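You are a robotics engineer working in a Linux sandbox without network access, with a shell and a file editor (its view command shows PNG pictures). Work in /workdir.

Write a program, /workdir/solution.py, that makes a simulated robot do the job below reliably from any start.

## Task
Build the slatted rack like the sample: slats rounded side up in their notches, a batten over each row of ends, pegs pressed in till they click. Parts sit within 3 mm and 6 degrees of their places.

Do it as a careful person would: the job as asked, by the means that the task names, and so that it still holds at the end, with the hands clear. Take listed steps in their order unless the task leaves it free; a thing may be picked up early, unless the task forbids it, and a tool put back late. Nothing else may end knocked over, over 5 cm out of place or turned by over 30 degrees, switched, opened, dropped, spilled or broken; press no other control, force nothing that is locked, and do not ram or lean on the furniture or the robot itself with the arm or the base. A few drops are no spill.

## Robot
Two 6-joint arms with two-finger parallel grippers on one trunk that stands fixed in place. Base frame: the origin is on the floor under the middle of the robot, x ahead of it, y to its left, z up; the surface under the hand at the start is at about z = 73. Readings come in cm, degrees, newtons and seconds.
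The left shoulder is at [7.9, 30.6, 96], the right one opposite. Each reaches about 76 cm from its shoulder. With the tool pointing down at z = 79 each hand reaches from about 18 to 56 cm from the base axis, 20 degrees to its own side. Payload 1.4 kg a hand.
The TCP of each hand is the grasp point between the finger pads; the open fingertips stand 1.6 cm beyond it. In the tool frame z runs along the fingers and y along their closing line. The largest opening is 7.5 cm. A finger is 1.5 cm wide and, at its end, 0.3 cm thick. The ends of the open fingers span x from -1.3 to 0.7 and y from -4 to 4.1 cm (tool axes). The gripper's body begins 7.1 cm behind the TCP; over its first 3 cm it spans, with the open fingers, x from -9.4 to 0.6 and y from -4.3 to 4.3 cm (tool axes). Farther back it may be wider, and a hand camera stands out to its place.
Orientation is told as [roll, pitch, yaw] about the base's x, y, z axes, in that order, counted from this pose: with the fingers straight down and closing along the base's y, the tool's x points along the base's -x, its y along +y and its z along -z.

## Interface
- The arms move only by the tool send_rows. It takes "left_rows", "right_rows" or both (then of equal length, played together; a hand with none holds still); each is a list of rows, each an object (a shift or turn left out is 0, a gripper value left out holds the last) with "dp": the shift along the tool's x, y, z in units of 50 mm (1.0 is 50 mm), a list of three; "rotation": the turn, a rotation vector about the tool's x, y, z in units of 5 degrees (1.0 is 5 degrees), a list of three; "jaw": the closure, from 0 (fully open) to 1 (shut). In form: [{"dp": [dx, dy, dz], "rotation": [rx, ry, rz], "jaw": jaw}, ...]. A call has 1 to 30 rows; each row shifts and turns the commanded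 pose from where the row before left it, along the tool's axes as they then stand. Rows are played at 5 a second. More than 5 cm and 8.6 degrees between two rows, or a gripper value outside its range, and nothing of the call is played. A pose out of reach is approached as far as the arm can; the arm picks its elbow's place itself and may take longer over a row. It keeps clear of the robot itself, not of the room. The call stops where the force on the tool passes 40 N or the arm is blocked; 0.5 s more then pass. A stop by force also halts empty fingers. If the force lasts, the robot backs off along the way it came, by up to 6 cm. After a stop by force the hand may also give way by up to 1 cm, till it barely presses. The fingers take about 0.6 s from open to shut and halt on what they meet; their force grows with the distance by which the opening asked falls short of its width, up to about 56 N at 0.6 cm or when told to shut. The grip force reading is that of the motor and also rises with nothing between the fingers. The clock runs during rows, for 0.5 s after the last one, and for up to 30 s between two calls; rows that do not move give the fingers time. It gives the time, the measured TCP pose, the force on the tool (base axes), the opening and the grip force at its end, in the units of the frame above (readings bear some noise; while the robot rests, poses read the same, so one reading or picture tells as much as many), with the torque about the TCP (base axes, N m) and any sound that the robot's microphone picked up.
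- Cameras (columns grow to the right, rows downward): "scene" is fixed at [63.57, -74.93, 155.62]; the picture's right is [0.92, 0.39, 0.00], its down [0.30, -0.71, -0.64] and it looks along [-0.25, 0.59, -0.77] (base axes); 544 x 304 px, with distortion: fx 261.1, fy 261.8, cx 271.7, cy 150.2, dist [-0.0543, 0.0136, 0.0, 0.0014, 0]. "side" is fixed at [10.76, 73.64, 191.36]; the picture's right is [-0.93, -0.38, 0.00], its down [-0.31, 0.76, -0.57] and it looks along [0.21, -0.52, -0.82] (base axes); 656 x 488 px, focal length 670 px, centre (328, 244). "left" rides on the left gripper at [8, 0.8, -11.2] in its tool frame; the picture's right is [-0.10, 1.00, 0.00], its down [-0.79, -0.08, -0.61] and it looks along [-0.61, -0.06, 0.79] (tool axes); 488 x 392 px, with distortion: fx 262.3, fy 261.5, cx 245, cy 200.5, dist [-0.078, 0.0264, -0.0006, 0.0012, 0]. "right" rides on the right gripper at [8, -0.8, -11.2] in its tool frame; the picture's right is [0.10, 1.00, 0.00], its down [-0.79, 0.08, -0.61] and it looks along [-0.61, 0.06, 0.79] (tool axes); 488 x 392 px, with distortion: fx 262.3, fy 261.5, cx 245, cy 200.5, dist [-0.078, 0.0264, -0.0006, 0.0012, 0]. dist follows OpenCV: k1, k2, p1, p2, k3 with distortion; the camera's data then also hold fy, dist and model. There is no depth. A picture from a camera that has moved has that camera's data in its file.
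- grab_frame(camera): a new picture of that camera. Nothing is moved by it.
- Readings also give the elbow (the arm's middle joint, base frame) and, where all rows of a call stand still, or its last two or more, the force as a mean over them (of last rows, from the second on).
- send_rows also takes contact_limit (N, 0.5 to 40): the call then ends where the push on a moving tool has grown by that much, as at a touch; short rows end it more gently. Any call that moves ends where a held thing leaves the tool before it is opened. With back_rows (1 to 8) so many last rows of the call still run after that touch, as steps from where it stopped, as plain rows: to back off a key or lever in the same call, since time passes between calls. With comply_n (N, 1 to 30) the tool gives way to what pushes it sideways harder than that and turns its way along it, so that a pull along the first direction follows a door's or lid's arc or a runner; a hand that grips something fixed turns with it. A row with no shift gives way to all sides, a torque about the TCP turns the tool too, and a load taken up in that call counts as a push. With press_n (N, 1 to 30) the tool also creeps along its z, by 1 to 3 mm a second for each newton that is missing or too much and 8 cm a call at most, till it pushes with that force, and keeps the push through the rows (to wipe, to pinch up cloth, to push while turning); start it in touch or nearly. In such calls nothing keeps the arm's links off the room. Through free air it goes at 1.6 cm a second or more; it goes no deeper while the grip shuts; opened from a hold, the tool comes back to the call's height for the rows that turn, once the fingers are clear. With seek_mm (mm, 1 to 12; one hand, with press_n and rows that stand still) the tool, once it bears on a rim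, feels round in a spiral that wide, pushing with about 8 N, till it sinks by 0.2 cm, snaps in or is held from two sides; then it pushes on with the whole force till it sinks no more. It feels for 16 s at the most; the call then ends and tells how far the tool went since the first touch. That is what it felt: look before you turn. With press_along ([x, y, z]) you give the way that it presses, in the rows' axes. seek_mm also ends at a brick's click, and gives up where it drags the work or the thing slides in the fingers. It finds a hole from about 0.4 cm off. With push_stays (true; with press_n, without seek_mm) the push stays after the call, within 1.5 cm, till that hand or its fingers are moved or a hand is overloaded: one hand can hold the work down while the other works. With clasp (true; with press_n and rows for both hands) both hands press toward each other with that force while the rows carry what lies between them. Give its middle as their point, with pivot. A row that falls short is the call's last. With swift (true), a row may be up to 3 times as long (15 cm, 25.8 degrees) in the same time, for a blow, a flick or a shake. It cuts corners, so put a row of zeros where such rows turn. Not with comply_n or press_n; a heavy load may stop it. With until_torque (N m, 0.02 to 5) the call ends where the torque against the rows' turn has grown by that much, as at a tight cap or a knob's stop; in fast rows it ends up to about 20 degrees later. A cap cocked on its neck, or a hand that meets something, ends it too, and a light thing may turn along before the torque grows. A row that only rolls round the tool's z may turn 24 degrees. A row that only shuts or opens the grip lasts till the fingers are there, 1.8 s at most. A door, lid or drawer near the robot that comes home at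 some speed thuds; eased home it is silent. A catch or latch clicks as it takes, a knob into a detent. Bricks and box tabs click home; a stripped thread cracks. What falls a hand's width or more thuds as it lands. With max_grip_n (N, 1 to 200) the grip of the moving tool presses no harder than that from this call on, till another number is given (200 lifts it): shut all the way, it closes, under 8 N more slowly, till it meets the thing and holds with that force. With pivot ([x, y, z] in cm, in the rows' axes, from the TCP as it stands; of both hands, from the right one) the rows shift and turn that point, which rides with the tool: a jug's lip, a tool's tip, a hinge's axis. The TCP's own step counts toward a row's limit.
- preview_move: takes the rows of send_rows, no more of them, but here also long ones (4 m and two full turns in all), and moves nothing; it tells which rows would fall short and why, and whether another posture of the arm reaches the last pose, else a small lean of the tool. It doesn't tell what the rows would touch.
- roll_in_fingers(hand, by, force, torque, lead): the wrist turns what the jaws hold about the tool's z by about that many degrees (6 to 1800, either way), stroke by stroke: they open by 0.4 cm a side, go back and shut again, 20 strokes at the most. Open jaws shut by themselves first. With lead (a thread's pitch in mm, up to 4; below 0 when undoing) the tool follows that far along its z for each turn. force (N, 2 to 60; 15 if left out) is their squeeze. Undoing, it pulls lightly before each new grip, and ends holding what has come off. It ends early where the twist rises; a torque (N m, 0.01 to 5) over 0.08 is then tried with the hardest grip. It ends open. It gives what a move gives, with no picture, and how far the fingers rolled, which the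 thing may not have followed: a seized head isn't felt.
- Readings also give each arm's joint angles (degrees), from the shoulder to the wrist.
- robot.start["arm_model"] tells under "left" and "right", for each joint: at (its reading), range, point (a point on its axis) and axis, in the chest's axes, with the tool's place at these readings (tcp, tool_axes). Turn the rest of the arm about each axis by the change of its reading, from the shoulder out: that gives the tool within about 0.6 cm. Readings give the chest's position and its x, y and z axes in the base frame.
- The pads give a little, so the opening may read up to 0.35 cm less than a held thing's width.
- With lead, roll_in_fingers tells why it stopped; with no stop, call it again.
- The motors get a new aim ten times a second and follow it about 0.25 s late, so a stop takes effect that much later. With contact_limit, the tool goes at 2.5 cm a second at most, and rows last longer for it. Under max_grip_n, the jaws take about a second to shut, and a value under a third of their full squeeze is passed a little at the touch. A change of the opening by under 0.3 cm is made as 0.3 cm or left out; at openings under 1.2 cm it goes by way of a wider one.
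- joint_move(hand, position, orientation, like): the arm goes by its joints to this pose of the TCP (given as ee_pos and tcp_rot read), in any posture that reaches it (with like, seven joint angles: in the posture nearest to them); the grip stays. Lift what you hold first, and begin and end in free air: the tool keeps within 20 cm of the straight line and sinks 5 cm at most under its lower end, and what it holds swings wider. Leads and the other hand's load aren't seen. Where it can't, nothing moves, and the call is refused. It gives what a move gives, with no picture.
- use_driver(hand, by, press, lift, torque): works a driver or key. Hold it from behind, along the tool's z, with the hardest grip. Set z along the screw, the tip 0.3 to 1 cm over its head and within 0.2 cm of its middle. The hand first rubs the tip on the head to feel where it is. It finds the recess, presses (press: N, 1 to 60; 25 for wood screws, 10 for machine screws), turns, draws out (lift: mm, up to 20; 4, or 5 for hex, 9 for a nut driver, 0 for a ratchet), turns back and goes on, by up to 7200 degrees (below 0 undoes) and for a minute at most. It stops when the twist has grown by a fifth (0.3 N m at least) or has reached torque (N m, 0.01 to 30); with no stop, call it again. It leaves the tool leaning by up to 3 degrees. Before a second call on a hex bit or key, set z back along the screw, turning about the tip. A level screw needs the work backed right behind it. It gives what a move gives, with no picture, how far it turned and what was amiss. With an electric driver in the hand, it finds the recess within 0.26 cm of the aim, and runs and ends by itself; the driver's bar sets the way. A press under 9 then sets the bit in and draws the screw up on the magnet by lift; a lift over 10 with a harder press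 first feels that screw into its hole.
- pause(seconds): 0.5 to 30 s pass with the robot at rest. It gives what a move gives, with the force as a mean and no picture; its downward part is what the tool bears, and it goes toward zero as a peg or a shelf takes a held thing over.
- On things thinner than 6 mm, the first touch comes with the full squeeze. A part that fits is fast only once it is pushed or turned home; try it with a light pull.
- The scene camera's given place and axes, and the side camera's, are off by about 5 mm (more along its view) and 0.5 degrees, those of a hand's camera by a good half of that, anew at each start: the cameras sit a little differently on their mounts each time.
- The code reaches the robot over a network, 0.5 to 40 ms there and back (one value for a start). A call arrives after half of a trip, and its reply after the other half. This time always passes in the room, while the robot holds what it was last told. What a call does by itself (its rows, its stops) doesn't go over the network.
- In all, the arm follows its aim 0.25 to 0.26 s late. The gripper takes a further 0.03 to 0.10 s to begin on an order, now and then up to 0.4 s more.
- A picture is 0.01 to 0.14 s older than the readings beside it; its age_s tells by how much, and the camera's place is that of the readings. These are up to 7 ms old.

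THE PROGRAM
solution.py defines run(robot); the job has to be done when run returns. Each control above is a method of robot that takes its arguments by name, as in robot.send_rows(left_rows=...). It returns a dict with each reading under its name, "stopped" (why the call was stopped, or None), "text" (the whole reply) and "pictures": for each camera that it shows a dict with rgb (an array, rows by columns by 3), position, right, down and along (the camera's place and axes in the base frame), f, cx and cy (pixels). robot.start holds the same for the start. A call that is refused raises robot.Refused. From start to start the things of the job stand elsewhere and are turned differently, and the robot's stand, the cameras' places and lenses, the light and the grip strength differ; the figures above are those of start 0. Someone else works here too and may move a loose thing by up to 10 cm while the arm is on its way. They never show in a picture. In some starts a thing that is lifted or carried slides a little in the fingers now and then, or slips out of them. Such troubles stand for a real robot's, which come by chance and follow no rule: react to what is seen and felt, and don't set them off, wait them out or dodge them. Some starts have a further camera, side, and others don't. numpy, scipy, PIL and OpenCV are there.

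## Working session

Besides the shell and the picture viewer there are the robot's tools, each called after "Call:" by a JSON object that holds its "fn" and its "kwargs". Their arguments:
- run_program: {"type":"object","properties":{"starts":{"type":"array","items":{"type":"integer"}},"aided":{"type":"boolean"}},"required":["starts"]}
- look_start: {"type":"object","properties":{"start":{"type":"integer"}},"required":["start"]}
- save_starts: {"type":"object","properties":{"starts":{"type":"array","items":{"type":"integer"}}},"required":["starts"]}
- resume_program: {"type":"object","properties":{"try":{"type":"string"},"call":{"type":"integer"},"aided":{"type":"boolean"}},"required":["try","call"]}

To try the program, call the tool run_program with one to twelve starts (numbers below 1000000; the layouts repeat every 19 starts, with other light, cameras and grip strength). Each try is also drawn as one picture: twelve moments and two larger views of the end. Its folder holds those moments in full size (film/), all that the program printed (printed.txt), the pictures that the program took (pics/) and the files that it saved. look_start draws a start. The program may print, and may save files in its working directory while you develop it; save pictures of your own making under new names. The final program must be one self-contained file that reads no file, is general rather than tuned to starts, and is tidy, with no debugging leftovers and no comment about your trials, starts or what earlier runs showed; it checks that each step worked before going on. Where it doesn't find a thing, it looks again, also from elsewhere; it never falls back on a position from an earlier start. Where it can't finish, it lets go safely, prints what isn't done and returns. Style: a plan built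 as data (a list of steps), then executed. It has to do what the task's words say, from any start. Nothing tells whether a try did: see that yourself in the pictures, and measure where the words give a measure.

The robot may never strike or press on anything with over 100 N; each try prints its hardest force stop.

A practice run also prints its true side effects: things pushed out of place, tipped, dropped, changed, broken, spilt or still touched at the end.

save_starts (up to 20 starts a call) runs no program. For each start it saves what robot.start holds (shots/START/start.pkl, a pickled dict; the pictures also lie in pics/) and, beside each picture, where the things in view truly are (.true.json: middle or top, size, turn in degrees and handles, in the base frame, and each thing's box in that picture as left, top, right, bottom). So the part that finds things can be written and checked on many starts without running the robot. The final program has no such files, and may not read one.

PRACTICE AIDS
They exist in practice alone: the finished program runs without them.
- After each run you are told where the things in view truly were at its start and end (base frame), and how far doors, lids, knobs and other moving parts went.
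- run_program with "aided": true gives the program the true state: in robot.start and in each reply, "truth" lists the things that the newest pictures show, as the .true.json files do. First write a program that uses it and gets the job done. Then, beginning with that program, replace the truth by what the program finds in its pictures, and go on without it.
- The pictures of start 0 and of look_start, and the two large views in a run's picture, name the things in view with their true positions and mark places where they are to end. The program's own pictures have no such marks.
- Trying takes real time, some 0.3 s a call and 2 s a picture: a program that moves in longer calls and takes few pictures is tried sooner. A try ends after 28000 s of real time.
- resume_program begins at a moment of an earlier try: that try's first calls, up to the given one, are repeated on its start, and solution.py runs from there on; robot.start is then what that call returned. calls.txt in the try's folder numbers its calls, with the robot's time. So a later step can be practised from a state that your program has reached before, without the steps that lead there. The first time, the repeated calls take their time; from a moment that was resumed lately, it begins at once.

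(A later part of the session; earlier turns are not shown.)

```bash
cd /workdir && cat src/e_bench.py
```

```text
# ---------------------------------------------------------------- the bench

class Place:
    """Where a part belongs, in the frame's axes."""

    def __init__(self, name, kind, where, rests_on=()):
        self.name, self.kind, self.pose, self.rests_on = name, kind, where, rests_on


SLAT_PLACES = [Place(f"slat {i + 1} from the right", kind, shift(0, y, NOTCH_FLOOR))
               for i, (kind, y) in enumerate(zip(PATTERN, NOTCH_Y))]
ROWS, SIDES = {"far": HOLE_X, "near": -HOLE_X}, {"right": -HOLE_Y, "left": HOLE_Y}
BATTEN_PLACES = [Place(f"{row} batten", "batten", shift(x, 0, FRAME_TOP) @ turn("z", 90), SLAT_PLACES)
                 for row, x in ROWS.items()]
PEG_PLACES = [Place(f"{row} {side} peg", "peg",
                    shift(x, y, FRAME_TOP + BATTEN_TOP + PEG_HEAD) @ turn("y", 90), [batten])
              for batten, (row, x) in zip(BATTEN_PLACES, ROWS.items()) for side, y in SIDES.items()]
PLACES = SLAT_PLACES + BATTEN_PLACES + PEG_PLACES

TABLE_GUESS, WORK_AREA, CLUTTER_CELL, CLUTTER_HEIGHT = 73.0, ((12, 85), (-70, 70)), 0.5, 4.0
FRAME_BARS = [((x, -17.6, 0), (x + 2.8, 17.6, FRAME_TOP)) for x in (-10, 7.2)]
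FRAME_BARS += [((-10, y, 0), (10, y + 2.55, FRAME_TOP)) for y in (-17.6, 15.05)]
SAMPLE = [((x, -21, 0), (35, 21, top)) for x, top in ((11.5, 7), (15, 13), (19, 25))]


def skin(low, high, gap=1.6):
    """Points all over the faces of a box."""
    points = box(*(np.linspace(a, b, int((b - a) / gap) + 2) for a, b in zip(low, high)))
    return points[(np.isclose(points, low) | np.isclose(points, high)).any(1)]


HAND_BODY = np.vstack([skin((-9.4, -4.4, -13), (0.6, 4.4, -7)), skin((-9, -3.5, -27), (0, 3.5, -13), 4),
                       skin((7, -2.2, -13.1), (9.8, 2.2, -10.3)), skin((1, -1, -13), (6, 1, -11))])
ONE_FINGER = Shape(finger_solids(0, FINGER)[:len(FINGER) - 1], (1, 1, 1), gap=0.6)


def finger_points(opening):
    points = np.vstack([ONE_FINGER.points, ONE_FINGER.corners]) + (0, opening / 2, 0)
    return np.vstack([points, points * (1, -1, 1)])


class Room:
    """The obstacles on the bench as they stand now, but for those that are meant to be touched."""

    def __init__(self, bench, without=()):
        boxes = [(bench.frame.pose, *bounds) for bounds in FRAME_BARS + SAMPLE]
        boxes += [(thing.pose, thing.shape.corners.min(0), thing.shape.corners.max(0))
                  for thing in bench.things(without) if thing.kind != "frame"]
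        poses, lows, highs = map(np.array, zip(*boxes))
        self.inverses = np.array([inverse(where) for where in poses])
        self.middles, self.halves = (highs + lows)[:, None] / 2, (highs - lows)[:, None] / 2
        self.table, self.clutter = bench.table, bench.clutter

    def clearance(self, points, table=True):
        """How far the nearest of these points is from an obstacle."""
        local = points @ self.inverses[:, :3, :3].transpose(0, 2, 1) + self.inverses[:, None, :3, 3]
        beyond = abs(local - self.middles) - self.halves
        boxes = (norm(beyond.clip(0), axis=2) + beyond.max(2).clip(None, 0)).min()
        cells = ((points[:, :2] - np.min(WORK_AREA, 1)) / CLUTTER_CELL).round().astype(int)
        heights = points[:, 2] - self.table
        clutter = np.hypot(self.clutter[tuple(cells.clip(0, np.array(self.clutter.shape) - 1).T)],
                           (heights - CLUTTER_HEIGHT).clip(0)).min()
        return min(boxes, clutter, heights.min() if table else np.inf)

    def gap(self, tool, opening, load=None):
        """The clearance of a hand with what it holds."""
        points = finger_points(opening)
        if load:
            points = np.vstack([points, apply(load.pose, load.shape.points[::4])])
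        return min(self.clearance(apply(tool, points)), self.clearance(apply(tool, HAND_BODY)) - 0.3)


class Bench:
    """All that is known of the work: the frame, the parts built into it and the loose ones."""

    def __init__(self, robot):
        self.arms = [Arm(robot, "right"), Arm(robot, "left")]
        self.frame, self.built, self.loose, self.clicked = None, {}, [], set()
        self.table, self.outline, self.clutter = TABLE_GUESS, None, None

    def things(self, without=()):
        built = [Thing(place.kind, self.frame.pose @ where)
                 for place, where in self.built.items() if place not in without]
        return [thing for thing in (self.frame, *built, *self.loose) if thing and thing not in without]

    def level_frame(self):
        """Forgets the tilt that the frame seemed to have from the last hand pose."""
        self.frame.pose = self.lying("frame", *self.frame.centre[:2], heading(self.frame.pose)).pose

    def lying(self, kind, x, y, yaw):
        """A thing of this kind as it would lie on the table."""
        rest = shift(z=0.96) @ turn("y", 6) if kind == "peg" else np.eye(4)
        return Thing(kind, shift(x, y, self.table) @ turn("z", yaw) @ rest)


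# ---------------------------------------------------------------- getting about

MARGIN = 1.5


def parked(arm):
    return hand_pose((28, 36 * arm.sign, 100))


def route(room, arm, start, end, opening, detours=5):
    """Joint angles that lead from start to end, with detours over whatever is in the way."""
    def gap(q):
        return room.gap(arm.errors.tool(q), opening, arm.load)

    path = np.linspace(start, end, 3 + int(abs(end - start).max() / 0.04))
    gaps = np.array([gap(q) for q in path])
    if gaps.min() > min(MARGIN, gaps[0], gaps[-1]) - 0.3:
        return [end]
    tool = arm.errors.tool(path[gaps.argmin()])
    inward = np.r_[arm.chain.points[0, :2] - tool[:2, 3], 0]
    for length, share in itertools.product((2, 4, 6, 9, 12, 16, 20) if detours else (), (0, 0.5, 1)):
        via = arm.joints_for(shift(*length * (share * inward / norm(inward) + (0, 0, 1))) @ tool)
        if via is not None and gap(via) > MARGIN + 1:
            return (route(room, arm, start, via, opening, detours - 1)
                    + route(room, arm, via, end, opening, detours - 1))
    raise Setback(f"no free way for the {arm.side} arm")


def travel(bench, arm, target, opening=None):
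    """Takes an arm to a pose in free air, after parking the other one."""
    for other in bench.arms:
        if other is not arm and norm(other.tool[:3, 3] - parked(other)[:3, 3]) > 8:
            way = route(Room(bench), other, other.q, other.joints_for(parked(other)), other.opening)
            other.reach(way, BRISK)
    goal = arm.joints_for(target)
    if goal is None:
        raise Setback(f"the {arm.side} arm does not reach")
    way = route(Room(bench), arm, arm.q, goal, max(arm.opening, opening or 0))
    arm.reach(way, EASY if arm.load else BRISK, opening)


# ---------------------------------------------------------------- taking stock

LOOKOUTS = [[((26, 40, 100), 10, 0), ((42, 44, 98), 10, 12), ((40, 14, 98), -10, 12), ((26, 12, 100), -10, 0)],
            [((24, 52, 97), 35, 8), ((40, 30, 100), 0, 15), ((36, 2, 99), -30, 15), ((20, 22, 97), -25, 0)]]
GAUGING = [((-12, 8, 13), 0, 15), ((-10, 14, 10), -25, 45), ((-8, 16, 13), -70, 15), ((-6, 20, 17), -35, 5)]
FIT_FLOOR = np.r_[[0.03] * 3, np.radians([0.12] * 3)]


def sided(arm, position, yaw, lean):
    """A pose that is given for the left hand, mirrored for the right one."""
    return hand_pose(np.multiply(position, (1, arm.sign, 1)), yaw * arm.sign, lean)


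def look_around(bench, lookouts):
    sights = []
    for arm in bench.arms:
        for lookout in lookouts:
            arm.reach([arm.joints_for(sided(arm, *lookout))], BRISK, opening=0)
            sights.append(arm.look())
        arm.reach([arm.joints_for(parked(arm))], BRISK)
    return sights


def weigh(sight, seen, floor):
    """A sighting for the calibration: the thing's pose in camera axes and the weights of it."""
    spread = np.linalg.inv(seen.certainty + 1e-6 * np.eye(6)) + np.diag(floor ** 2)
    return sight, seen.kind, inverse(sight.pose) @ seen.pose, np.linalg.cholesky(np.linalg.inv(spread)).T


def calibrate(bench, sightings):
    """Finds the errors of the arms, and the frame's pose, with which all sightings agree."""
    start = shift(*bench.frame.centre[:2], TABLE_GUESS) @ turn("z", heading(bench.frame.pose))

    def unpack(x):
        values = Errors.USUAL + x[4:].reshape(2, -1) * Errors.DOUBT
        return dict(zip(bench.arms, values)), start @ twist([*x[:3], 0, 0, x[3]])

    def misfit(x):
        values, frame = unpack(x)
        parts = [x[2:3], x[4:]]
        for sight, kind, seen, weights in sightings:
            errors, own = sight.arm.errors, values[sight.arm]
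            thing = inverse(errors.tool(sight.q, sight.drive, own)) @ frame if kind == "frame" else np.eye(4)
            parts.append(weights @ untwist(inverse(errors.mount(own) @ seen) @ thing))
        return np.concatenate(parts)

    guess = [(arm.errors.values - Errors.USUAL) / Errors.DOUBT for arm in bench.arms]
    best = least_squares(misfit, np.r_[np.zeros(4), np.ravel(guess)], loss="soft_l1", f_scale=2.5, max_nfev=8)
    values, bench.frame.pose = unpack(best.x)
    bench.table = bench.frame.centre[2]
    for arm in bench.arms:
        arm.errors.values = values[arm]


def held_things(sight):
    load = sight.arm.load
    return [Thing(load.kind, sight.tool @ load.pose)] if load else []


def fit_frame(bench, sight, guess, doubt, reach, riding=()):
    """Fits the frame from a guess of its pose, together with the parts at the riding places."""
    parts = {place: Thing(place.kind, guess @ where) for place, where in bench.built.items()}
    riders = [parts.pop(place) for place in riding if place in parts]
    others = [*parts.values(), *bench.loose, *held_things(sight)]
    return fit([sight], Thing("frame", guess), others, doubt, reach, riders)


def find_frame(bench, sights, doubt, least):
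    """Looks for the frame in each sight by itself; gives the sights with what they show."""
    found = []
    for sight in sights:
        spots = spot([sight], "frame", [], bench.table + 2.5, ((30, 75), (-30, 30)), 1)
        guesses = [bench.frame] * bool(bench.frame) + [bench.lying("frame", *place[:3]) for place in spots]
        seen = best_of((fit_frame(bench, sight, guess.pose, doubt * np.repeat([1, 3], 3), 10)
                        for guess in guesses), 0.6)
        if seen and seen.score > least:
            found.append((sight, seen))
    if not found:
        raise Setback("the frame is not to be seen")
    bench.frame = Thing("frame", best_of(seen for _, seen in found).pose)
    return found


def anchored(bench, sights):
    """Finds the frame anew; gives the sights that show it, placed so that they agree on it."""
    found = find_frame(bench, sights, 0.4, 0.25)
    bench.level_frame()
    found = [(sight, seen) for sight, seen in found if norm(seen.centre - bench.frame.centre) < 1]
    for sight, seen in found:
        sight.pose = bench.frame.pose @ inverse(seen.pose) @ sight.pose
    return [sight for sight, _ in found]


def gauge_arms(bench, sightings):
    """Calibrates both arms from close looks at the frame and at their own fingertips."""
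    calibrate(bench, sightings)
    for arm in bench.arms:
        for spot_near_frame in GAUGING:
            target = shift(*bench.frame.centre) @ sided(arm, *spot_near_frame)
            if arm.joints_for(target) is None or Room(bench).gap(target, FULL_OPENING) < 3:
                continue
            travel(bench, arm, target, FULL_OPENING)
            sight = arm.look()
            frame = fit([sight], bench.frame, [], (1, 1, 1, 3, 3, 3), 14)
            sight.hidden = sight.cover([])
            tips = fit([sight], Thing("fingertips", sight.tool), [], (0.3, 0.3, 0.3, 0.4, 0.4, 0.4), 14)
            sightings += [weigh(sight, seen, FIT_FLOOR * looseness)
                          for seen, looseness in ((frame, 1), (tips, 2)) if seen.score > 0.55]
            calibrate(bench, sightings)
        if sum(sight.arm is arm and kind == "frame" for sight, kind, *_ in sightings) < 3:
            raise Setback(f"the {arm.side} camera sees too little of the frame")


def best_fit(sights, thing, others, doubt, reach):
    """A thing as it is fitted in the better of the two sights that show it best."""
    def merit(sight):
        corners = apply(inverse(sight.pose) @ thing.pose, thing.shape.corners)
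        return sight.shows(corners).mean() ** 3 / norm(corners.mean(0))

    return best_of(fit([sight], thing, others, doubt, reach) for sight in sorted(sights, key=merit)[-2:])


def lying_doubt(kind, slip):
    """How far a thing on the table may be from where it is thought to be."""
    return slip, slip, 0.3, 0.7, 6 if kind == "peg" else 0.7, 10 * slip


def likely_poses(bench, place):
    """The poses in which a part may be found at its place, the likeliest first."""
    poses = [bench.built[place]] if place in bench.built else []
    if place.kind == "peg":
        return poses + [shift(z=height) @ place.pose for height in (0, 0.6, 1.2, 1.7)]
    poses.append(place.pose)
    if place.kind == "batten":
        for angle, sign, end in itertools.product((3.5, 7, 10.5, 14), (1, -1), (-HOLE_Y, HOLE_Y)):
            poses.append(place.pose @ shift(end) @ turn("z", sign * angle) @ shift(-end))
    return poses


def see_built(bench, sights, place, doubt, reach, least=0.3):
    """Notes how a part lies at its place; tells whether it was seen there."""
    others = bench.things([place]) + held_things(sights[0])
    guesses = (Thing(place.kind, bench.frame.pose @ where) for where in likely_poses(bench, place))
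    seen = best_of((best_fit(sights, guess, others, doubt, reach) for guess in guesses), 0.65)
    note("built", name=place.name, score=seen.score, known=place in bench.built)
    if seen.score > least:
        bench.built[place] = inverse(bench.frame.pose) @ seen.pose
    return seen.score > least


def list_built_parts(bench, sights):
    """Checks the parts that were built in, and looks for others that have come to their places."""
    for place in PLACES:
        if place in bench.built or all(below in bench.built for below in place.rests_on):
            doubt, reach = ((0.4, 0.4, 0.03, 0.1, 0.1, 1.5), 10) if place.kind == "batten" else ((0.15, 0.15, 0.15, 1, 0.5, 0.5), 4)
            least = 0 if place in bench.clicked else 0.3 if place in bench.built else 0.55
            if not see_built(bench, sights, place, doubt, reach, least) and place not in bench.clicked:
                bench.built.pop(place, None)


def list_loose_parts(bench, sights):
    for kind in ("batten", "green slat", "pale slat", "peg"):
        wanted = sum(place.kind == kind and place not in bench.built for place in PLACES)
        found = []
        for x, y, yaw, likelihood in spot(sights, kind, bench.things(), bench.table + 0.8, WORK_AREA, 2 * wanted):
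            seen = best_fit(sights, bench.lying(kind, x, y, yaw), bench.things(), lying_doubt(kind, 1), 7)
            in_frame = apply(inverse(bench.frame.pose), seen.centre)
            if not (np.array(SAMPLE[0][0][:2]) < in_frame[:2]).all() or in_frame[1] > SAMPLE[0][1][1]:
                found.append((likelihood * (0.5 + seen.score), seen))
            note("spotted", kind=kind, x=x, y=y, yaw=yaw, likelihood=likelihood, score=seen.score)
        found.sort(key=lambda entry: -entry[0])
        bench.loose += [seen for merit, seen in found[:wanted] if merit > 0.6]


def chart_clutter(bench, sights):
    """Maps how far each spot of the table is from anything coloured that is not a known part."""
    grid = floor_grid(WORK_AREA, CLUTTER_CELL, bench.table + 1.5)
    charts = np.array([chart(sight, norm(sight.hues(sight.image) - TABLE_HUE, axis=2) - 0.45, grid, bench.things()) for sight in sights])
    coloured = ((charts > 0).sum(0) > 2 * (charts < 0).sum(0)).astype(np.uint8)
    coloured = cv2.morphologyEx(coloured, cv2.MORPH_OPEN, np.ones((4, 4), np.uint8))
    bench.clutter = cv2.distanceTransform(1 - coloured, cv2.DIST_L2, 3) * CLUTTER_CELL


def take_stock(bench):
    """Looks the table over, from other places too if need be, till all parts are found."""
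    sights = []
    for lookouts in LOOKOUTS:
        sights += look_around(bench, lookouts)
        bench.loose = []
        if bench.outline is None:
            bench.clutter = np.full((1, 1), np.inf)
            gauge_arms(bench, [weigh(sight, seen, FIT_FLOOR) for sight, seen in find_frame(bench, sights, 1, 0.5)])
        for sight in sights:
            sight.place()
        list_built_parts(bench, anchored(bench, sights))
        list_loose_parts(bench, sights)
        chart_clutter(bench, sights)
        if bench.outline is None:
            corners = np.vstack([apply(thing.pose, thing.shape.corners) for thing in bench.things()])
            bench.outline = ConvexHull(corners[:, :2]).equations
        if len(bench.loose) + len(bench.built) == len(PLACES):
            return
```

```bash
cd /workdir && cat src/f_steps.py
```

```text
# ---------------------------------------------------------------- taking and putting down

HOVER, SPARE, TIPS = 4.5, 1.3, np.array([(0, 0, 1.6), (3, 0, 1.6), (0, 3, 1.6)])

FINGER_ENDS = box((-1.1, 0.6), [0], [1.6])


class Grip:
    """A way to take a thing off the table: how far along it, from which end and how leant."""

    def __init__(self, along, flip, lean, height, cost):
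        self.along, self.flip, self.lean, self.height, self.cost = along, flip, lean, height, cost

    def tool(self, thing):
        tool = hand_pose((0, 0, 0), heading(thing.pose) + self.flip, self.lean)
        lowest = apply(tool, ONE_FINGER.corners)[:, 2].min()
        pad = apply(thing.pose @ turn("z", self.flip), (self.along, 0, 0))
        tool[:3, 3] = pad - apply(tool, (-0.2, 0, 0.9))
        tool[2, 3] = pad[2] + self.height - lowest
        return tool


SLAT_GRIPS = [Grip(along, flip, lean, 0.1, abs(along + 4) + abs(lean - 22) / 5)
              for along in (-4, -5, -7.5) for flip in (0, 180) for lean in (12, 22, 32, 42, 50)]
GRIPS = {"green slat": SLAT_GRIPS, "pale slat": SLAT_GRIPS,
         "batten": [Grip(-10.5, flip, lean, 0.2, abs(lean - 20) / 10)
                    for flip in (0, 180) for lean in (10, 20, 30, 40)],
         "peg": [Grip(0.45 if flip else -0.45, flip, lean, -0.85, abs(lean + 39) / 10 if flip else 2 + abs(lean) / 10)
                 for flip in (0, 180) for lean in (-39, -30, -10, 10, 30)]}


def above(where, height=HOVER):
    return shift(z=height) @ where


def cheapest(options):
    """The option with the least cost (its first entry), or None if none is possible."""
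    return min((option for option in options if option[0] < np.inf), key=lambda o: o[0], default=None)


def strain(arm, room, tool, opening):
    """How awkward a pose is for an arm; infinite if the arm cannot get there."""
    q = arm.joints_for(tool)
    if q is None:
        return np.inf
    body = room.clearance(apply(tool, HAND_BODY))
    fingers = room.clearance(apply(tool, finger_points(opening)), table=False)
    if body < 0.4 or fingers < 0.1 or arm.joints_for(above(tool)) is None:
        return np.inf
    return max(0, 10 - arm.slack(q)) + 2 * max(0, 1 - body) + 4 * max(0, 0.4 - fingers)


def takes(room, thing, ways):
    """Those of the ways (cost, arm, grip) in which a thing can be taken, with their whole cost."""
    for cost, arm, grip in ways:
        cost += strain(arm, room, grip.tool(thing), WIDTH[thing.kind] + SPARE)
        if cost < np.inf:
            yield cost, arm, grip


def see_loose(bench, arm, thing, slip):
    """Looks at a loose thing and notes where it lies."""
    sight = arm.look()
    seen = fit([sight], thing, bench.things([thing]), lying_doubt(thing.kind, slip), 20 if slip > 0.3 else 7)
    if seen.score < 0.4:
        raise Setback(f"the {thing.kind} is not where it was")
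    thing.pose = seen.pose
    return sight


def rest_peg(peg, sight, floor):
    """Corrects what one sight tells badly, a peg's tilt and distance, by how it rests on a floor."""
    seen = -np.degrees(np.arcsin(peg.pose[2, 0]))
    tilt = min(PEG_RESTS, key=lambda rest: abs(rest - seen))
    height = floor - apply(turn("y", tilt), peg.shape.corners)[:, 2].min()
    ray = peg.centre - sight.pose[:3, 3]
    note("tilt", tilt=seen, dz=height - peg.centre[2], at=peg.centre)
    peg.pose = shift(*ray / ray[2] * (height - peg.centre[2])) @ peg.pose @ turn("y", tilt - seen)


def pick(bench, arm, thing, grip):
    width = WIDTH[thing.kind]
    travel(bench, arm, above(grip.tool(thing)), width + SPARE)
    see_loose(bench, arm, thing, 0.7)
    arm.move([above(grip.tool(thing), 2.4)], EASY)
    sight = see_loose(bench, arm, thing, 0.3)
    arm.settle(above(grip.tool(thing), 0.5), TIPS, 0.2)
    arm.move([above(grip.tool(thing), -0.7 * (thing.kind == "peg"))], touching=True)
    if thing.kind == "peg":
        rest_peg(thing, sight, apply(arm.tool, FINGER_ENDS)[:, 2].min())
    arm.grip(0)
    if not width - 0.5 < arm.opening < width + 0.2:
        arm.grip(width + SPARE)
        raise Setback(f"the fingers missed the {thing.kind}")
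    bench.loose.remove(thing)
    held = inverse(arm.tool) @ thing.pose
    held[1] = 0, np.sign(held[1, 1]), 0, 0
    arm.load, arm.hold = Thing(thing.kind, pose(squared_up(held[:3, :3]), held[:3, 3])), grip
    arm.move([above(arm.tool, 1), above(arm.tool)], 0.3)
    see_load(bench, arm, arm.look(), settled=False)


def see_load(bench, arm, sight, settled=True):
    """Notes how the load lies in the fingers, seeking farther if it seems to have slid.

    Tells whether it was seen.
    """
    held, others = Thing(arm.load.kind, sight.tool @ arm.load.pose), bench.things()
    tilt = 0.7 if held.kind == "peg" else 3
    seen = fit([sight], held, others, (0.1, 0.03, 0.1, 0.3, 0.5, 0.1), 4) if settled else held
    if seen.score < 0.6:
        slid = fit([sight], held, others, (0.3, 0.1, 0.3, 1, tilt, 0.7), 10)
        seen = slid if slid.score > seen.score + 0.1 else seen
    if held.kind == "peg":
        camera = sight.pose[:3, 3]
        seen.pose[:3, 3] = camera + (seen.centre - camera) * norm(held.centre - camera) / norm(seen.centre - camera)
    if seen.score > 0.2:
        arm.load.pose = inverse(sight.tool) @ seen.pose
    return seen.score > 0.2


def let_go(arm, spare=SPARE):
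    """Opens the fingers and lifts them clear; gives the load as it then lies."""
    thing = Thing(arm.load.kind, arm.tool @ arm.load.pose)
    arm.load = None
    arm.grip(WIDTH[thing.kind] + spare)
    arm.move([above(arm.tool, 1.8), above(arm.tool)], 0.3, touching=True)
    return thing


def put_down(bench, arm, spot):
    tool = arm.hold.tool(spot)
    depth = bench.table - apply(tool @ arm.load.pose, arm.load.shape.corners)[:, 2].min()
    travel(bench, arm, above(tool, HOVER + max(depth, 0)))
    arm.move([above(tool, max(depth, 0) + 0.6)], 0.3)
    arm.move([above(tool, max(depth - 0.1, 0))], touching=True)
    bench.loose.append(let_go(arm))


def free_spots(bench, room, kind, near):
    """A thing of this kind laid in turn at each free spot of the table, the nearest first."""
    spots = floor_grid(WORK_AREA, 4, 1).reshape(-1, 3)
    spots = spots[(spots @ bench.outline.T).max(1) < -3, :2]
    for (x, y), yaw in itertools.product(sorted(spots, key=lambda spot: norm(spot - near[:2])),
                                         range(0, 360 if kind == "peg" else 180, 30)):
        thing = bench.lying(kind, x, y, yaw)
        points = apply(thing.pose, thing.shape.points[::4])
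        on_table = (np.c_[points[:, :2], np.ones(len(points))] @ bench.outline.T).max() < 0
        in_frame = (abs(apply(inverse(bench.frame.pose), thing.centre)[:2]) < FRAME_HALF).all()
        if on_table and not in_frame and room.clearance(points, table=False) > 2.5:
            yield thing


def lay_handier(bench, thing, wanted):
    """Lays a thing so that one of the wanted ways takes it, or else between the two arms."""
    room = Room(bench, [thing])
    ways = list(takes(room, thing, [(grip.cost, arm, grip) for grip in GRIPS[thing.kind] for arm in bench.arms]))
    ways = sorted(ways, key=lambda way: way[0])[:6]
    front = apply(bench.frame.pose, (-FRAME_HALF[0] - 5, 0, 0))
    options = []
    for number, spot in enumerate(free_spots(bench, room, thing.kind, front)):
        then = cheapest(takes(room, spot, wanted))
        first = cheapest(takes(room, spot, ways)) if then or not options else None
        if first:
            options.append((first[0] + (then[0] if then else 100), *first[1:], spot))
        if len(options) > 6 or number > 500:
            break
    if not options:
        raise Setback(f"the {thing.kind} is out of reach")
    _, arm, grip, spot = cheapest(options)
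    note("relay", side=arm.side, costs=[round(o[0], 1) for o in options], lean=grip.lean, flip=grip.flip, to=spot.centre, yaw=heading(spot.pose), number=number)
    pick(bench, arm, thing, grip)
    put_down(bench, arm, spot)


def best_seat(bench, arm, room, seats, load):
    """The seat (of the pairs of cost and pose) to which an arm best brings a load."""
    return cheapest((cost + strain(arm, room, bench.frame.pose @ seat @ inverse(load.pose), WIDTH[load.kind]), seat)
                    for cost, seat in seats)


def fetch(bench, kind, seats):
    """Takes a part so that one of the seats is in reach, laying it handier first if need be."""
    for _ in range(4):
        options, wanted = [], {}
        parts = sorted((thing for thing in bench.loose if thing.kind == kind), key=lambda t: t.centre[1])
        for rank, thing in enumerate(parts):
            room, wanted[thing] = Room(bench, [thing]), []
            for grip, arm in itertools.product(GRIPS[kind], bench.arms):
                seat = best_seat(bench, arm, room, seats, Thing(kind, inverse(grip.tool(thing)) @ thing.pose))
                wanted[thing] += [(grip.cost + seat[0], arm, grip)] if seat else []
            way = cheapest(takes(room, thing, wanted[thing]))
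            if way:
                note("fetch", side=way[1].side, cost=way[0], along=way[2].along, lean=way[2].lean)
                pick(bench, way[1], thing, way[2])
                seat = best_seat(bench, way[1], Room(bench), seats, way[1].load)
                if not seat:
                    raise Setback(f"the {kind} lies badly in the fingers")
                return way[1], seat[1]
        if not parts or not wanted[parts[-1]]:
            raise Setback(f"no {kind} can be brought to its place")
        lay_handier(bench, parts[-1], sorted(wanted[parts[-1]], key=lambda way: way[0])[:4])
    raise Setback(f"no {kind} lies handy")


# ---------------------------------------------------------------- working by eye

def see_frame(bench, sight, moved=None):
    """Fits the frame, together with the battens on it unless they have just been moved."""
    riding = [place for place in BATTEN_PLACES if place is not moved]
    seen = fit_frame(bench, sight, bench.frame.pose, (0.5, 0.5, 0.4, 1.2, 1.2, 1.2), 10, riding)
    if seen.score < 0.25:
        raise Setback("the frame is not where it was")
    bench.frame.pose = seen.pose


def watch(bench, arm):
    """Looks at the frame and the load together; gives the load's pose in the frame's axes."""
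    sight = arm.look()
    see_frame(bench, sight)
    if not see_load(bench, arm, sight):
        raise Setback(f"the {arm.load.kind} is not to be seen in the fingers")
    return inverse(bench.frame.pose) @ sight.tool @ arm.load.pose


def holding_at(bench, arm, where):
    """The tool's pose when its load is at a pose in the frame's axes."""
    return bench.frame.pose @ where @ inverse(arm.load.pose)


def steer(bench, arm, where, points, tolerance):
    """Brings these points of the load to where they belong, by eye."""
    for _ in range(3):
        now = watch(bench, arm)
        note("steer", miss=apply(now, points) - apply(where, points))
        if within(tolerance, now, where, points):
            return
        arm.settle(holding_at(bench, arm, where), apply(arm.load.pose, points), 0.8 * np.array(tolerance))


# ---------------------------------------------------------------- the slats

SLAT_ENDS, NOTCH_DEPTH = box((-SLAT_HALF, SLAT_HALF), [0], [0]), FRAME_TOP - NOTCH_FLOOR


def seat_slat(bench, place):
    """Dips the near end into its notch, draws it against the wall and lowers the far end."""
    arm, seat = fetch(bench, place.kind, [(0, above(place.pose, 0.4) @ turn("z", flip)) for flip in (0, 180)])

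    def slat(ahead, near, far):
        slope = turn("y", np.degrees((near - far) / (2 * SLAT_HALF)))
        return shift(ahead, 0, (near + far) / 2) @ place.pose @ slope @ pose(seat[:3, :3])

    start = slat(0.4, NOTCH_DEPTH + 0.4, NOTCH_DEPTH + 1.5)
    travel(bench, arm, holding_at(bench, arm, above(start, 1.5)))
    for _ in range(5):
        steer(bench, arm, start, SLAT_ENDS, (0.35, 0.15, 0.3))
        way = (slat(0.4, 0.5, NOTCH_DEPTH + 0.4), slat(-0.5, 0.5, NOTCH_DEPTH + 0.4),
               slat(-0.5, 0.35, 0), slat(0, 0.15, 0.1))
        arm.move([holding_at(bench, arm, where) for where in way], touching=True)
        miss = apply(watch(bench, arm), SLAT_ENDS) - apply(slat(0, 0, 0), SLAT_ENDS)
        note("peck", miss=miss)
        if miss[:, 2].max() < NOTCH_DEPTH - 0.4:
            break
        arm.move([holding_at(bench, arm, where) for where in (way[0], start)], touching=True)
    else:
        raise Setback("the slat does not go into its notches")
    let_go(arm, 0.5)
    bench.built[place] = place.pose
    sight = arm.look()
    see_frame(bench, sight)
    seen = see_built(bench, [sight], place, (0.2, 0.2, 0.3, 3, 2, 1), 10)
    note("seated", miss=apply(bench.built[place], SLAT_ENDS) - apply(place.pose, SLAT_ENDS))
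    if not seen or not within((0.8, 0.5, 0.7), bench.built[place], place.pose, SLAT_ENDS):
        del bench.built[place]
        raise Setback(f"the {place.name} does not lie in its notches")


# ---------------------------------------------------------------- the battens

BATTEN_HOLES = box((-HOLE_Y, HOLE_Y), [0], [0])
FINGERTIP = Shape(finger_solids(0, FINGER[:2]), (1, 1, 1), gap=0.1)
VANTAGES = [((-7, 0, 16), -15, 3), ((-9, 3, 16), -20, 8), ((-12, 8, 15), -25, 15), ((-16, 10, 13), -25, 25)]
PUSH_Y = 11.6                    # between the two outermost slats


def batten_holes(bench, place):
    """Where the right and the left hole of a batten are, in the frame's axes."""
    holes = apply(bench.built[place], BATTEN_HOLES)
    return holes[holes[:, 1].argsort()]


def move_holes(bench, place, holes):
    """Notes that a batten has been moved so that its holes are about here."""
    along = holes[1] - holes[0]
    bench.built[place] = shift(*holes.mean(0)) @ turn("z", np.degrees(np.arctan2(along[1], along[0])))


def survey_batten(bench, arm, place, slip):
    """Notes how a batten lies, from where the camera has the whole frame in view."""
    bench.level_frame()
    vantages = [bench.frame.pose @ sided(arm, *vantage) for vantage in VANTAGES]
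    travel(bench, arm, min(vantages, key=lambda tool: arm.joints_for(tool) is None))
    sight = arm.look()
    for doubt, reach in ((slip, 20 if slip > 0.3 else 7), (0.1, 3)):
        see_frame(bench, sight, place)
        if not see_built(bench, [sight], place, (doubt, doubt, 0.02, 0.1, 0.05, 3 * doubt), reach):
            raise Setback(f"the {place.name} is not where it was")
    note("batten", miss=batten_holes(bench, place) - apply(place.pose, BATTEN_HOLES))


def touching_pose(point, way, yaw, lean):
    """The tool's pose when its shut fingertips, going this way, meet a point of a batten's side."""
    tool = hand_pose((0, 0, 0), yaw, lean)
    tips = apply(tool, FINGERTIP.corners[FINGERTIP.corners[:, 2] > 1])
    tip = tips[tips @ way > (tips @ way).max() - 0.2].mean(0)
    points = apply(tool, FINGERTIP.points) - tip
    overhang = (points[points[:, 2] < BATTEN_TOP / 2] @ way).max()
    return shift(*point - tip - overhang * way) @ tool


def next_push(bench, place):
    """The point, direction and length of the push that a batten needs most, in the frame's axes."""
    holes = batten_holes(bench, place) + (0, 0, BATTEN_TOP / 2)
    lack = apply(place.pose, BATTEN_HOLES) - holes
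    along = (holes[1] - holes[0]) / (2 * HOLE_Y)
    end = abs(lack[:, 0]).argmax()
    if abs(lack[end, 0]) < min(0.5, abs(lack[0, 1])):
        way = along * np.sign(lack[0, 1])
        return holes.mean(0) - BATTEN_HALF * way, way, abs(lack[0, 1])
    way = np.array([along[1], -along[0], 0]) * np.sign(lack[end, 0])
    side = holes[end] - way * WIDTH["batten"] / 2
    point = side + along * (np.sign(side[1]) * PUSH_Y - side[1]) / along[1]
    length = min(abs(lack[end, 0]), abs(lack[1 - end, 0]) + 2.5)
    return point, np.array([np.sign(way[0]), 0, 0]), length * (HOLE_Y + PUSH_Y) / (2 * HOLE_Y)


def push_batten(bench, place):
    room, (point, way, length) = Room(bench, [place]), next_push(bench, place)

    def stroke(yaw, lean):
        touch = touching_pose(point, way, yaw, lean)
        return [bench.frame.pose @ shift(*way * distance) @ touch for distance in (-0.7, length)]

    best = cheapest((sum(strain(arm, room, tool, 0) for tool in stroke(yaw, lean)) + abs(yaw) / 20 + lean / 20,
                     arm, yaw, lean)
                    for arm in bench.arms for yaw in (-30, -15, 0, 15, 30) for lean in (8, 20, 30, 40, 50))
    if not best:
        raise Setback(f"the {place.name} is out of reach")
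    _, arm, yaw, lean = best
    note("push", side=arm.side, cost=best[0], yaw=yaw, lean=lean, point=point, way=way, length=length)
    travel(bench, arm, above(stroke(yaw, lean)[0], 2.5), 0)
    see_frame(bench, arm.look())
    start, end = stroke(yaw, lean)
    arm.settle(start, TIPS[:1], 0.15)
    arm.move([blend(start, end, 1 - 0.05 / (length + 0.7))])
    holes = batten_holes(bench, place)
    shares = np.ones(2) if abs(way[1]) > 0.5 else (holes[:, 1] * point[1] > 0) * 2 * HOLE_Y / (HOLE_Y + PUSH_Y)
    move_holes(bench, place, holes + shares[:, None] * length * way)
    back = blend(end, start, 0.7 / (length + 0.7))
    arm.move([back, above(back, 2.5)], 0.3)
    survey_batten(bench, arm, place, 0.5)


def is_over_holes(bench, place, tolerance=0.6):
    if place not in bench.built:
        return False
    return abs(batten_holes(bench, place) - apply(place.pose, BATTEN_HOLES)).max() < tolerance


def lay_batten(bench, place):
    """Lays a batten across the frame as near to its place as the hand reaches, and pushes it home."""
    if place not in bench.built:
        shorts = np.arange(0, 13, 1.5) if place.pose[0, 3] > 0 else [0]
        arm, seat = fetch(bench, "batten", [(short / 2, shift(-short, 0, 0.1) @ place.pose @ turn("z", flip))
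                                            for short in shorts for flip in (0, 180)])
        travel(bench, arm, holding_at(bench, arm, above(seat, 2.5)))
        steer(bench, arm, above(seat, 0.4), BATTEN_HOLES, (0.2, 0.2, 0.4))
        arm.move([holding_at(bench, arm, above(seat, -0.2))], touching=True)
        let_go(arm)
        bench.built[place] = above(seat, -0.1)
        survey_batten(bench, arm, place, 0.3)
    for pushes in range(24):
        if is_over_holes(bench, place, 0.3 if pushes < 14 else 0.45):
            return
        push_batten(bench, place)
    raise Setback(f"the {place.name} does not come over its holes")


# ---------------------------------------------------------------- the pegs

PEG_POINT = np.array([(PEG_TIP, 0, 0)])
DECK = FRAME_TOP + BATTEN_TOP


FEELING = [(0, 0), (0, 0)] + [(0.25 * np.cos(angle), 0.25 * np.sin(angle)) for angle in np.arange(5) * 2.5]
ENTERED, HOME = BATTEN_TOP + 0.5, PEG_TIP - PEG_HEAD            # depths of a peg's tip
FORCES, GIVE = (2, 4, 6, 9, 12, 15, 18, 21, 24, 27, 30, 33), 0.033     # N; cm per N


def bear_down(arm, point, enough):
    """Pushes straight down harder and harder till it is enough, and eases off again."""
    most = arm.strength(arm.q, point)
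    for force in np.minimum(FORCES, most):
        arm.push(point, force)
        if enough(force) or force == most:
            break
    for share in (0.5, 0):
        arm.push(point, share * force)


def tip_depth(bench, arm):
    """How far below the top of the battens the tip of a held peg is."""
    tip = apply(inverse(bench.frame.pose) @ arm.tool @ arm.load.pose, PEG_POINT)[0]
    note("tip", at=np.r_[abs(tip[:2]) - (HOLE_X, HOLE_Y), tip[2] - DECK], F=arm.reply[arm.side + "_ft_force"])
    return DECK - tip[2]


def set_peg(bench, place):
    """Leads a peg's tip into the batten's hole, feels for the frame's hole and pushes it in."""
    batten, = place.rests_on
    survey_batten(bench, bench.arms[0], batten, 0.4)
    arm, seat = fetch(bench, "peg", [(0, above(place.pose, 0.25) @ turn("x", angle)) for angle in range(0, 360, 15)])
    note("seat", strength=arm.strength(arm.joints_for(holding_at(bench, arm, seat)), apply(arm.load.pose, PEG_POINT[0])), flip=arm.hold.flip, yaw=heading(holding_at(bench, arm, seat) @ FINGERS_DOWN), q=np.degrees(arm.joints_for(holding_at(bench, arm, seat))))
    socket, end = place.pose[:2, 3], int(place.pose[1, 3] > 0)
    ahead = (seat @ inverse(arm.load.pose))[:2, 2]

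    def peg(spot, depth):
        return pose(seat[:3, :3], (*spot, DECK + PEG_TIP - depth))

    def bring(spot, *depths):
        arm.move([holding_at(bench, arm, peg(spot, depths[0]))], touching=True)
        arm.settle(holding_at(bench, arm, peg(spot, depths[0])), apply(arm.load.pose, PEG_POINT), (0.15, 0.15, 0.3))
        arm.move([holding_at(bench, arm, peg(spot, depths[1]))], touching=True)

    def finds_hole(hole):
        for error in np.outer((0, 0.35, -0.35), ahead / norm(ahead)):
            bring(hole + error, -0.6, 0.95)
            if tip_depth(bench, arm) > 0.45:
                return finds_socket(socket + 0.8 * error)
            arm.move([above(arm.tool, 0.9)], touching=True)

    def finds_socket(middle):
        holes = batten_holes(bench, batten)
        holes[end, :2] = socket
        move_holes(bench, batten, holes)
        for number, offset in enumerate(FEELING):
            def enough(force):
                depth = tip_depth(bench, arm) - GIVE * force
                return arm.clicked or depth > HOME - 0.2 or (force > 12 + 2 * number and depth < ENTERED - 0.15)

            bring(middle + offset, 0.7, 1.4)
            bear_down(arm, apply(arm.load.pose, PEG_POINT[0]), enough)
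            if tip_depth(bench, arm) > ENTERED:
                return True

    arm.clicked = False
    for _ in range(3):
        hole = batten_holes(bench, batten)[end, :2]
        travel(bench, arm, holding_at(bench, arm, peg(hole, -2.5)))
        steer(bench, arm, peg(hole, -0.6), PEG_POINT, (0.15, 0.15, 0.25))
        if finds_hole(hole):
            break
        arm.move([above(arm.tool, 1), above(arm.tool, 2.5)], touching=True)
        survey_batten(bench, arm, batten, 0.5)
    else:
        raise Setback("the peg does not go into its hole")
    note("home", clicked=arm.clicked, error=apply(inverse(arm.load.pose) @ inverse(arm.tool) @ bench.frame.pose, (*socket, DECK - HOME))[0:3] - PEG_POINT[0], tool=(inverse(arm.tool) @ bench.frame.pose)[:3, :3] @ (np.r_[socket, DECK - HOME] - apply(inverse(bench.frame.pose) @ arm.tool @ arm.load.pose, PEG_POINT)[0]))
    if arm.clicked:
        bench.clicked.add(place)
    bench.built[place] = peg(socket, HOME if arm.clicked else tip_depth(bench, arm))
    let_go(arm)
    see_peg(bench, arm, place)


def see_peg(bench, arm, place):
    """Looks at a peg in its hole; gives how far its head stands off the batten."""
    sight = arm.look()
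    see_frame(bench, sight)
    see_built(bench, [sight], place, (0.2, 0.1, 0.1, 1, 1, 1), 7)
    note("peg", miss=bench.built[place][:3, 3] - place.pose[:3, 3])
    return bench.built[place][2, 3] - place.pose[2, 3]


def press_peg(bench, place):
    """Presses on a peg's head with shut fingers, harder and harder till it clicks."""
    room = Room(bench, [place])

    def pressing(yaw, lean):
        head = apply(bench.built[place], (-PEG_HEAD, 0, 0))
        return bench.frame.pose @ hand_pose(head, yaw, lean) @ shift(-0.45, 0, -1.6)

    best = cheapest((strain(arm, room, above(pressing(yaw, lean), -0.8), 0) + abs(lean - 10) / 5 + abs(yaw) / 60, arm, yaw, lean)
                    for arm in bench.arms for yaw in range(-45, 46, 15) for lean in (10, 16, 22, 28, 35, 42))
    if not best:
        raise Setback(f"the {place.name} is out of reach")
    _, arm, yaw, lean = best
    note("press", strength=arm.strength(arm.joints_for(pressing(yaw, lean)), (0.45, 0, 1.6)), side=arm.side, cost=best[0], yaw=yaw, lean=lean)
    travel(bench, arm, above(pressing(yaw, lean), 2.5), 0)
    see_peg(bench, arm, place)
    arm.settle(above(pressing(yaw, lean), 0.4), TIPS[:1], (0.15, 0.15, 0.3))
    arm.move([above(pressing(yaw, lean), -0.3)], touching=True)
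    arm.clicked = False

    def enough(force):
        note("pushed", force=force, at=apply(inverse(bench.frame.pose) @ arm.tool, (0.45, 0, 1.6)) - place.pose[:3, 3], F=arm.reply[arm.side + "_ft_force"], c=arm.clicked)
        return arm.clicked

    bear_down(arm, (0.45, 0, 1.6), enough)
    arm.move([above(arm.tool, 1), above(pressing(yaw, lean), 2.5)], 0.3, touching=True)
    if see_peg(bench, arm, place) > 0.3 or not arm.clicked:
        raise Setback(f"the {place.name} did not click")
    bench.clicked.add(place)
```

```bash
cd /workdir && cat src/g_plan.py src/x_dev.py tmp/mk.py tmp/log.py tmp/ed.py
```

```text
# ---------------------------------------------------------------- the plan

def is_stuck(bench, arm):
    """Whether a held peg may be in one of the frame's holes."""
    tip = abs(apply(inverse(bench.frame.pose) @ arm.tool @ arm.load.pose, PEG_POINT)[0])
    return norm(tip[:2] - (HOLE_X, HOLE_Y)) < 1.5 and tip[2] < FRAME_TOP - 0.2


def lay_aside(bench, arm):
    """Puts what an arm holds on the nearest free spot of the table."""
    room = Room(bench)
    for spot in free_spots(bench, room, arm.load.kind, arm.tool[:3, 3]):
        if any(takes(room, spot, [(0, arm, arm.hold)])):
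            return put_down(bench, arm, spot)
    raise Setback(f"no free spot for the {arm.load.kind}")


def clear_hands(bench):
    """Lays down whatever is held and parks both arms."""
    for arm in bench.arms:
        if arm.load and arm.load.kind == "peg" and is_stuck(bench, arm):
            arm.load = None
            arm.grip(WIDTH["peg"] + SPARE)
        if arm.aim is None:
            arm.back_off(bench.table + 14)
        if arm.load and arm.opening < WIDTH[arm.load.kind] - 0.5:
            arm.load = None
        if arm.tool[2, 3] < bench.table + 9:
            arm.move([above(arm.tool, 3)], 0.3, touching=True)
        if arm.load:
            lay_aside(bench, arm)
    for arm in bench.arms:
        if bench.clutter is not None:
            travel(bench, arm, parked(arm))
        else:
            arm.go_by_joints(parked(arm))


def is_in(bench, place):
    return place in bench.built


def has_clicked(bench, place):
    return place in bench.clicked


# Each step is an action, its place, and the test of whether it is done.
PLAN = ([(seat_slat, place, is_in) for place in SLAT_PLACES]
        + [(lay_batten, place, is_over_holes) for place in BATTEN_PLACES]
        + [(action, place, test) for place in PEG_PLACES
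           for action, test in ((set_peg, is_in), (press_peg, has_clicked))])
ROUNDS = 8


def steps_left(bench):
    return ((action, place) for action, place, is_done in PLAN if not is_done(bench, place))


def run(robot):
    """Takes stock and works through the steps that are left, till a look finds them all done."""
    bench = Bench(robot)
    for _ in range(ROUNDS):
        try:
            clear_hands(bench)
            take_stock(bench)
            if not any(steps_left(bench)):
                break
            for action, place in steps_left(bench):
                action(bench, place)
                bench.level_frame()
        except (Setback, robot.Refused) as setback:
            print("Setback:", setback)
    clear_hands(bench)
    undone = [f"{action.__name__} ({place.name})" for action, place in steps_left(bench)]
    print("Not done: " + ", ".join(undone) if undone else "The rack is built.")
import pickle, time, traceback
LOG, SHOTS = [], [0]
def note(tag, **kw):
    LOG.append(dict(tag=tag, shot=SHOTS[0], **kw))
def dump():
    pickle.dump(LOG, open('log.pkl', 'wb'))
_look, _fit, _send, _reach = Arm.look, fit, Arm.send, Arm.reach
def look(self):
    s = _look(self); SHOTS[0] += 1; s.number = SHOTS[0]
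    note('look', real=time.time(), side=self.side, q=s.q, drive=s.drive, opening=s.opening, truth=self.reply.get('truth'))
    return s
def fit(views, thing, others, doubt, reach, riders=()):
    v = views[0]; seen = _fit(views, thing, others, doubt, reach, riders)
    note('fit', number=v.number, side=v.arm.side, view=v.pose, mount=v.arm.errors.mount(), opening=v.opening, kind=thing.kind, guess=thing.pose, pose=seen.pose,
         score=seen.score, certainty=seen.certainty, others=[(o.kind, o.pose) for o in others], doubt=doubt, reach=reach, riders=[(o.kind, o.pose) for o in riders])
    return seen
def send(self, rows, **options):
    try: _send(self, rows, **options)
    finally:
        r = self.reply; text = [l for l in r['text'].split('\n') if not l.startswith(('left', 'right', 'chest', 'clock'))]
        note('send', side=self.side, rows=len(rows), clock=r['clock'], q=self.q, aim=self.aim, tool=self.tool, opening=self.opening, force=r[self.side + '_ft_force'], text=text, truth=r.get('truth'))
def reach(self, goals, pace, opening=None, touching=False):
    q0 = self.q; _reach(self, goals, pace, opening, touching)
    note('reach', side=self.side, q0=q0, goal=goals[-1], q=self.q, drive=self.drive, lead=self.lead.copy(), pace=pace, touching=touching, miss=self.tool[:3, 3] - self.errors.tool(goals[-1])[:3, 3])
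Arm.look, Arm.send, Arm.reach = look, send, reach
CALLS, STATE = [0], None
class Counting:
    def __init__(self, robot): self.robot, self.start, self.Refused = robot, robot.start, robot.Refused
    def __getattr__(self, name):
        def call(**kw):
            CALLS[0] += 1; return getattr(self.robot, name)(**kw)
        return call
def state_of(b):
    return dict(call=CALLS[0], arms=[(a.errors.values, a.lead.copy(), a.drive) for a in b.arms], frame=b.frame.pose, built={p.name: w for p, w in b.built.items()}, loose=[(t.kind, t.pose) for t in b.loose], table=b.table, outline=b.outline, clicked=[p.name for p in b.clicked])
_Bench, _stock, _run, _print = Bench, take_stock, run, print
def Bench(robot):
    b = _Bench(robot)
    if STATE:
        named = {p.name: p for p in PLACES}
        for a, (values, lead, drive) in zip(b.arms, STATE['arms']): a.errors.values, a.lead, a.drive = values, lead, drive
        b.frame, b.built = Thing('frame', STATE['frame']), {named[n]: w for n, w in STATE['built'].items()}
        b.clicked = {named[n] for n in STATE.get('clicked', [])}
        b.loose, b.table, b.outline, b.clutter = [Thing(*t) for t in STATE['loose']], STATE['table'], STATE['outline'], np.full((1, 1), np.inf)
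    return b
def take_stock(bench):
    _stock(bench)
    note('stock', table=bench.table, clutter=bench.clutter, things=[(t.kind, t.pose) for t in bench.things()], errors=[a.errors.values for a in bench.arms])
    _print(f'[stock {SHOTS[0]}: {len(bench.loose)}+{len(bench.built)}]', end=' ')
def logged(step):
    def call(bench, *what):
        note('place', name=step.__name__ + ' ' + what[0].name, state=state_of(bench)); step(bench, *what); pass
    call.__name__ = step.__name__; return call
PLAN = [(logged(step), *what) for step, *what in PLAN]
def print(*a):
    note('setback', why=' '.join(map(str, a))); _print('|', SHOTS[0], *[str(x).replace('Setback:', '').replace('the ', '')[-200:].split('; commanded')[0].split('hand): ')[-1][:50] for x in a], end='| ')
def run(robot):
    note('start', start=robot.start); CALLS[0] = STATE['call'] if STATE else 0
    try: _run(Counting(robot))
    except Exception: _print(traceback.format_exc()[-900:])
    finally: dump()
"""python tmp/mk.py [RUN 'step name' [nth]] [extra.py]: builds the dev solution.py"""
import sys,glob,pickle
args=[a for a in sys.argv[1:] if not a.endswith('.py')]
s=''.join(open(f).read() for f in sorted(glob.glob('/workdir/src/[a-x]_*.py')))
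if args:
    d=sorted(glob.glob(f'/workdir/runs/{args[0]}*'))[0]; L=pickle.load(open(d+'/log.pkl','rb'))
    st=[e for e in L if e['tag']=='place' and e['name'].startswith(args[1])][int(args[2]) if len(args)>2 else 0]['state']
    s+=f"STATE = pickle.loads({pickle.dumps(st)!r})\n"; print('resume',d.split('/')[-1],'call',st['call'])
s+=''.join(open(a).read() for a in sys.argv[1:] if a.endswith('.py'))
compile(s,'solution.py','exec'); open('/workdir/solution.py','w').write(s)
"""python tmp/log.py RUN list FROM TO [tags] | show N N N ... [k=2 crop=..]"""
exec(open('/workdir/tmp/lib.py').read())
def note(*a,**k): pass
def load(run):
    d=sorted(glob.glob(f'runs/{run}*'))[0]; L=pickle.load(open(d+'/log.pkl','rb'))
    files=[f for f in sorted(glob.glob(d+'/pics/*.png'),key=lambda f:int(os.path.basename(f).split('_')[0])) if not os.path.basename(f).startswith('000_')]
    n=max(e['shot'] for e in L); return L,files[-n:] if n else []
def picture(f):
    j=json.load(open(f[:-4]+'.json')); j['rgb']=cv2.imread(f)[:,:,::-1].copy(); return j
def view_of(e,files):
    v=View(picture(files[e['number']-1]),e['view']); Mi=inverse(e['mount'])
    if e['kind']!='fingertips': v.hidden=v.cover([apply(Mi,s) for s in finger_solids(e['opening'],FINGER)+[PALM]])
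    return v
def d6(a,b): return untwist(inverse(a)@b)*[1,1,1,57.3,57.3,57.3]
def line(e):
    t=e['tag']
    if t=='fit': return f"fit {e['kind']} {e['score']:.2f} d{d6(e['guess'],e['pose'])} at {e['pose'][:3,3]}"
    if t=='send': return f"send {e['side']} {e['rows']} t{e['clock']} {e['tool'][:3,3]} o{e['opening']} F{e['force']} {e['text'] or ''}"
    if t=='reach': return f"reach {e['side']} miss{e['miss']} want{np.degrees(e['goal']-e['q0'])} lack{np.degrees(e['goal']-e['q'])} {'touch' if e['touching'] else ''}"
    if t in('look','start','stock'): return t
    return t+' '+' '.join(f"{k}={np.round(v,2).tolist() if isinstance(v,(np.ndarray,float)) else v}" for k,v in e.items() if k not in('tag','shot','grip','truth','state'))
if __name__=='__main__':
    L,files=load(sys.argv[1])
    if sys.argv[2]=='list':
        for e in L:
            if int(sys.argv[3])<=e['shot']<=int(sys.argv[4]) and (e['tag'] in sys.argv[5:] or (len(sys.argv)<6 and e['tag']!='look')): print(e['shot'],line(e))
    else:
        opt=dict(k=1,crop=None,cols=3); ims=[]
        for a in sys.argv[3:]:
            if '=' in a: opt[a.split('=')[0]]=eval(a.split('=')[1])
        for a in sys.argv[3:]:
            if '=' in a: continue
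            es=[e for e in L if e['tag']=='fit' and e['number']==int(a)]; last={}
            for e in es: last[e['kind']]=e
            if not es:
                im=cv2.resize(picture(files[int(a)-1])['rgb'],None,fx=opt['k'],fy=opt['k'],interpolation=cv2.INTER_CUBIC); c=opt['crop']; k=opt['k']
                ims.append(im[c[1]*k:c[3]*k,c[0]*k:c[2]*k] if c else im); continue
            v=view_of(es[0],files); things=[Thing(e['kind'],e['pose']) for e in last.values()]
            things+=[Thing(k,e['pose']@inverse(e['guess'])@p) for e in last.values() for k,p in e.get('riders',[]) if not any(k==t.kind and norm(p[:3,3]-t.centre)<1.5 for t in things)]
            others=[Thing(k,p) for k,p in es[-1]['others'] if not any(k==t.kind and norm(p[:3,3]-t.centre)<1.5 for t in things)]
            im=draw(v,things,others,opt['k'],opt['crop'],True).copy(); cv2.putText(im,a,(5,20),0,.6,(255,255,255),2); ims.append(im)
        mosaic(ims,min(opt['cols'],len(ims)))
def edit(p,*pairs):
    p='/workdir/src/'+p+'.py'; s=open(p).read()
    for a,b in pairs:
        assert s.count(a)>=1,(p,a[:60]); s=s.replace(a,b)
    open(p,'w').write(s)
def between(p,a,b,new):
    p='/workdir/src/'+p+'.py'; s=open(p).read(); i=s.index(a); j=s.index(b,i) if b else len(s); open(p,'w').write(s[:i]+new+s[j:])
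```

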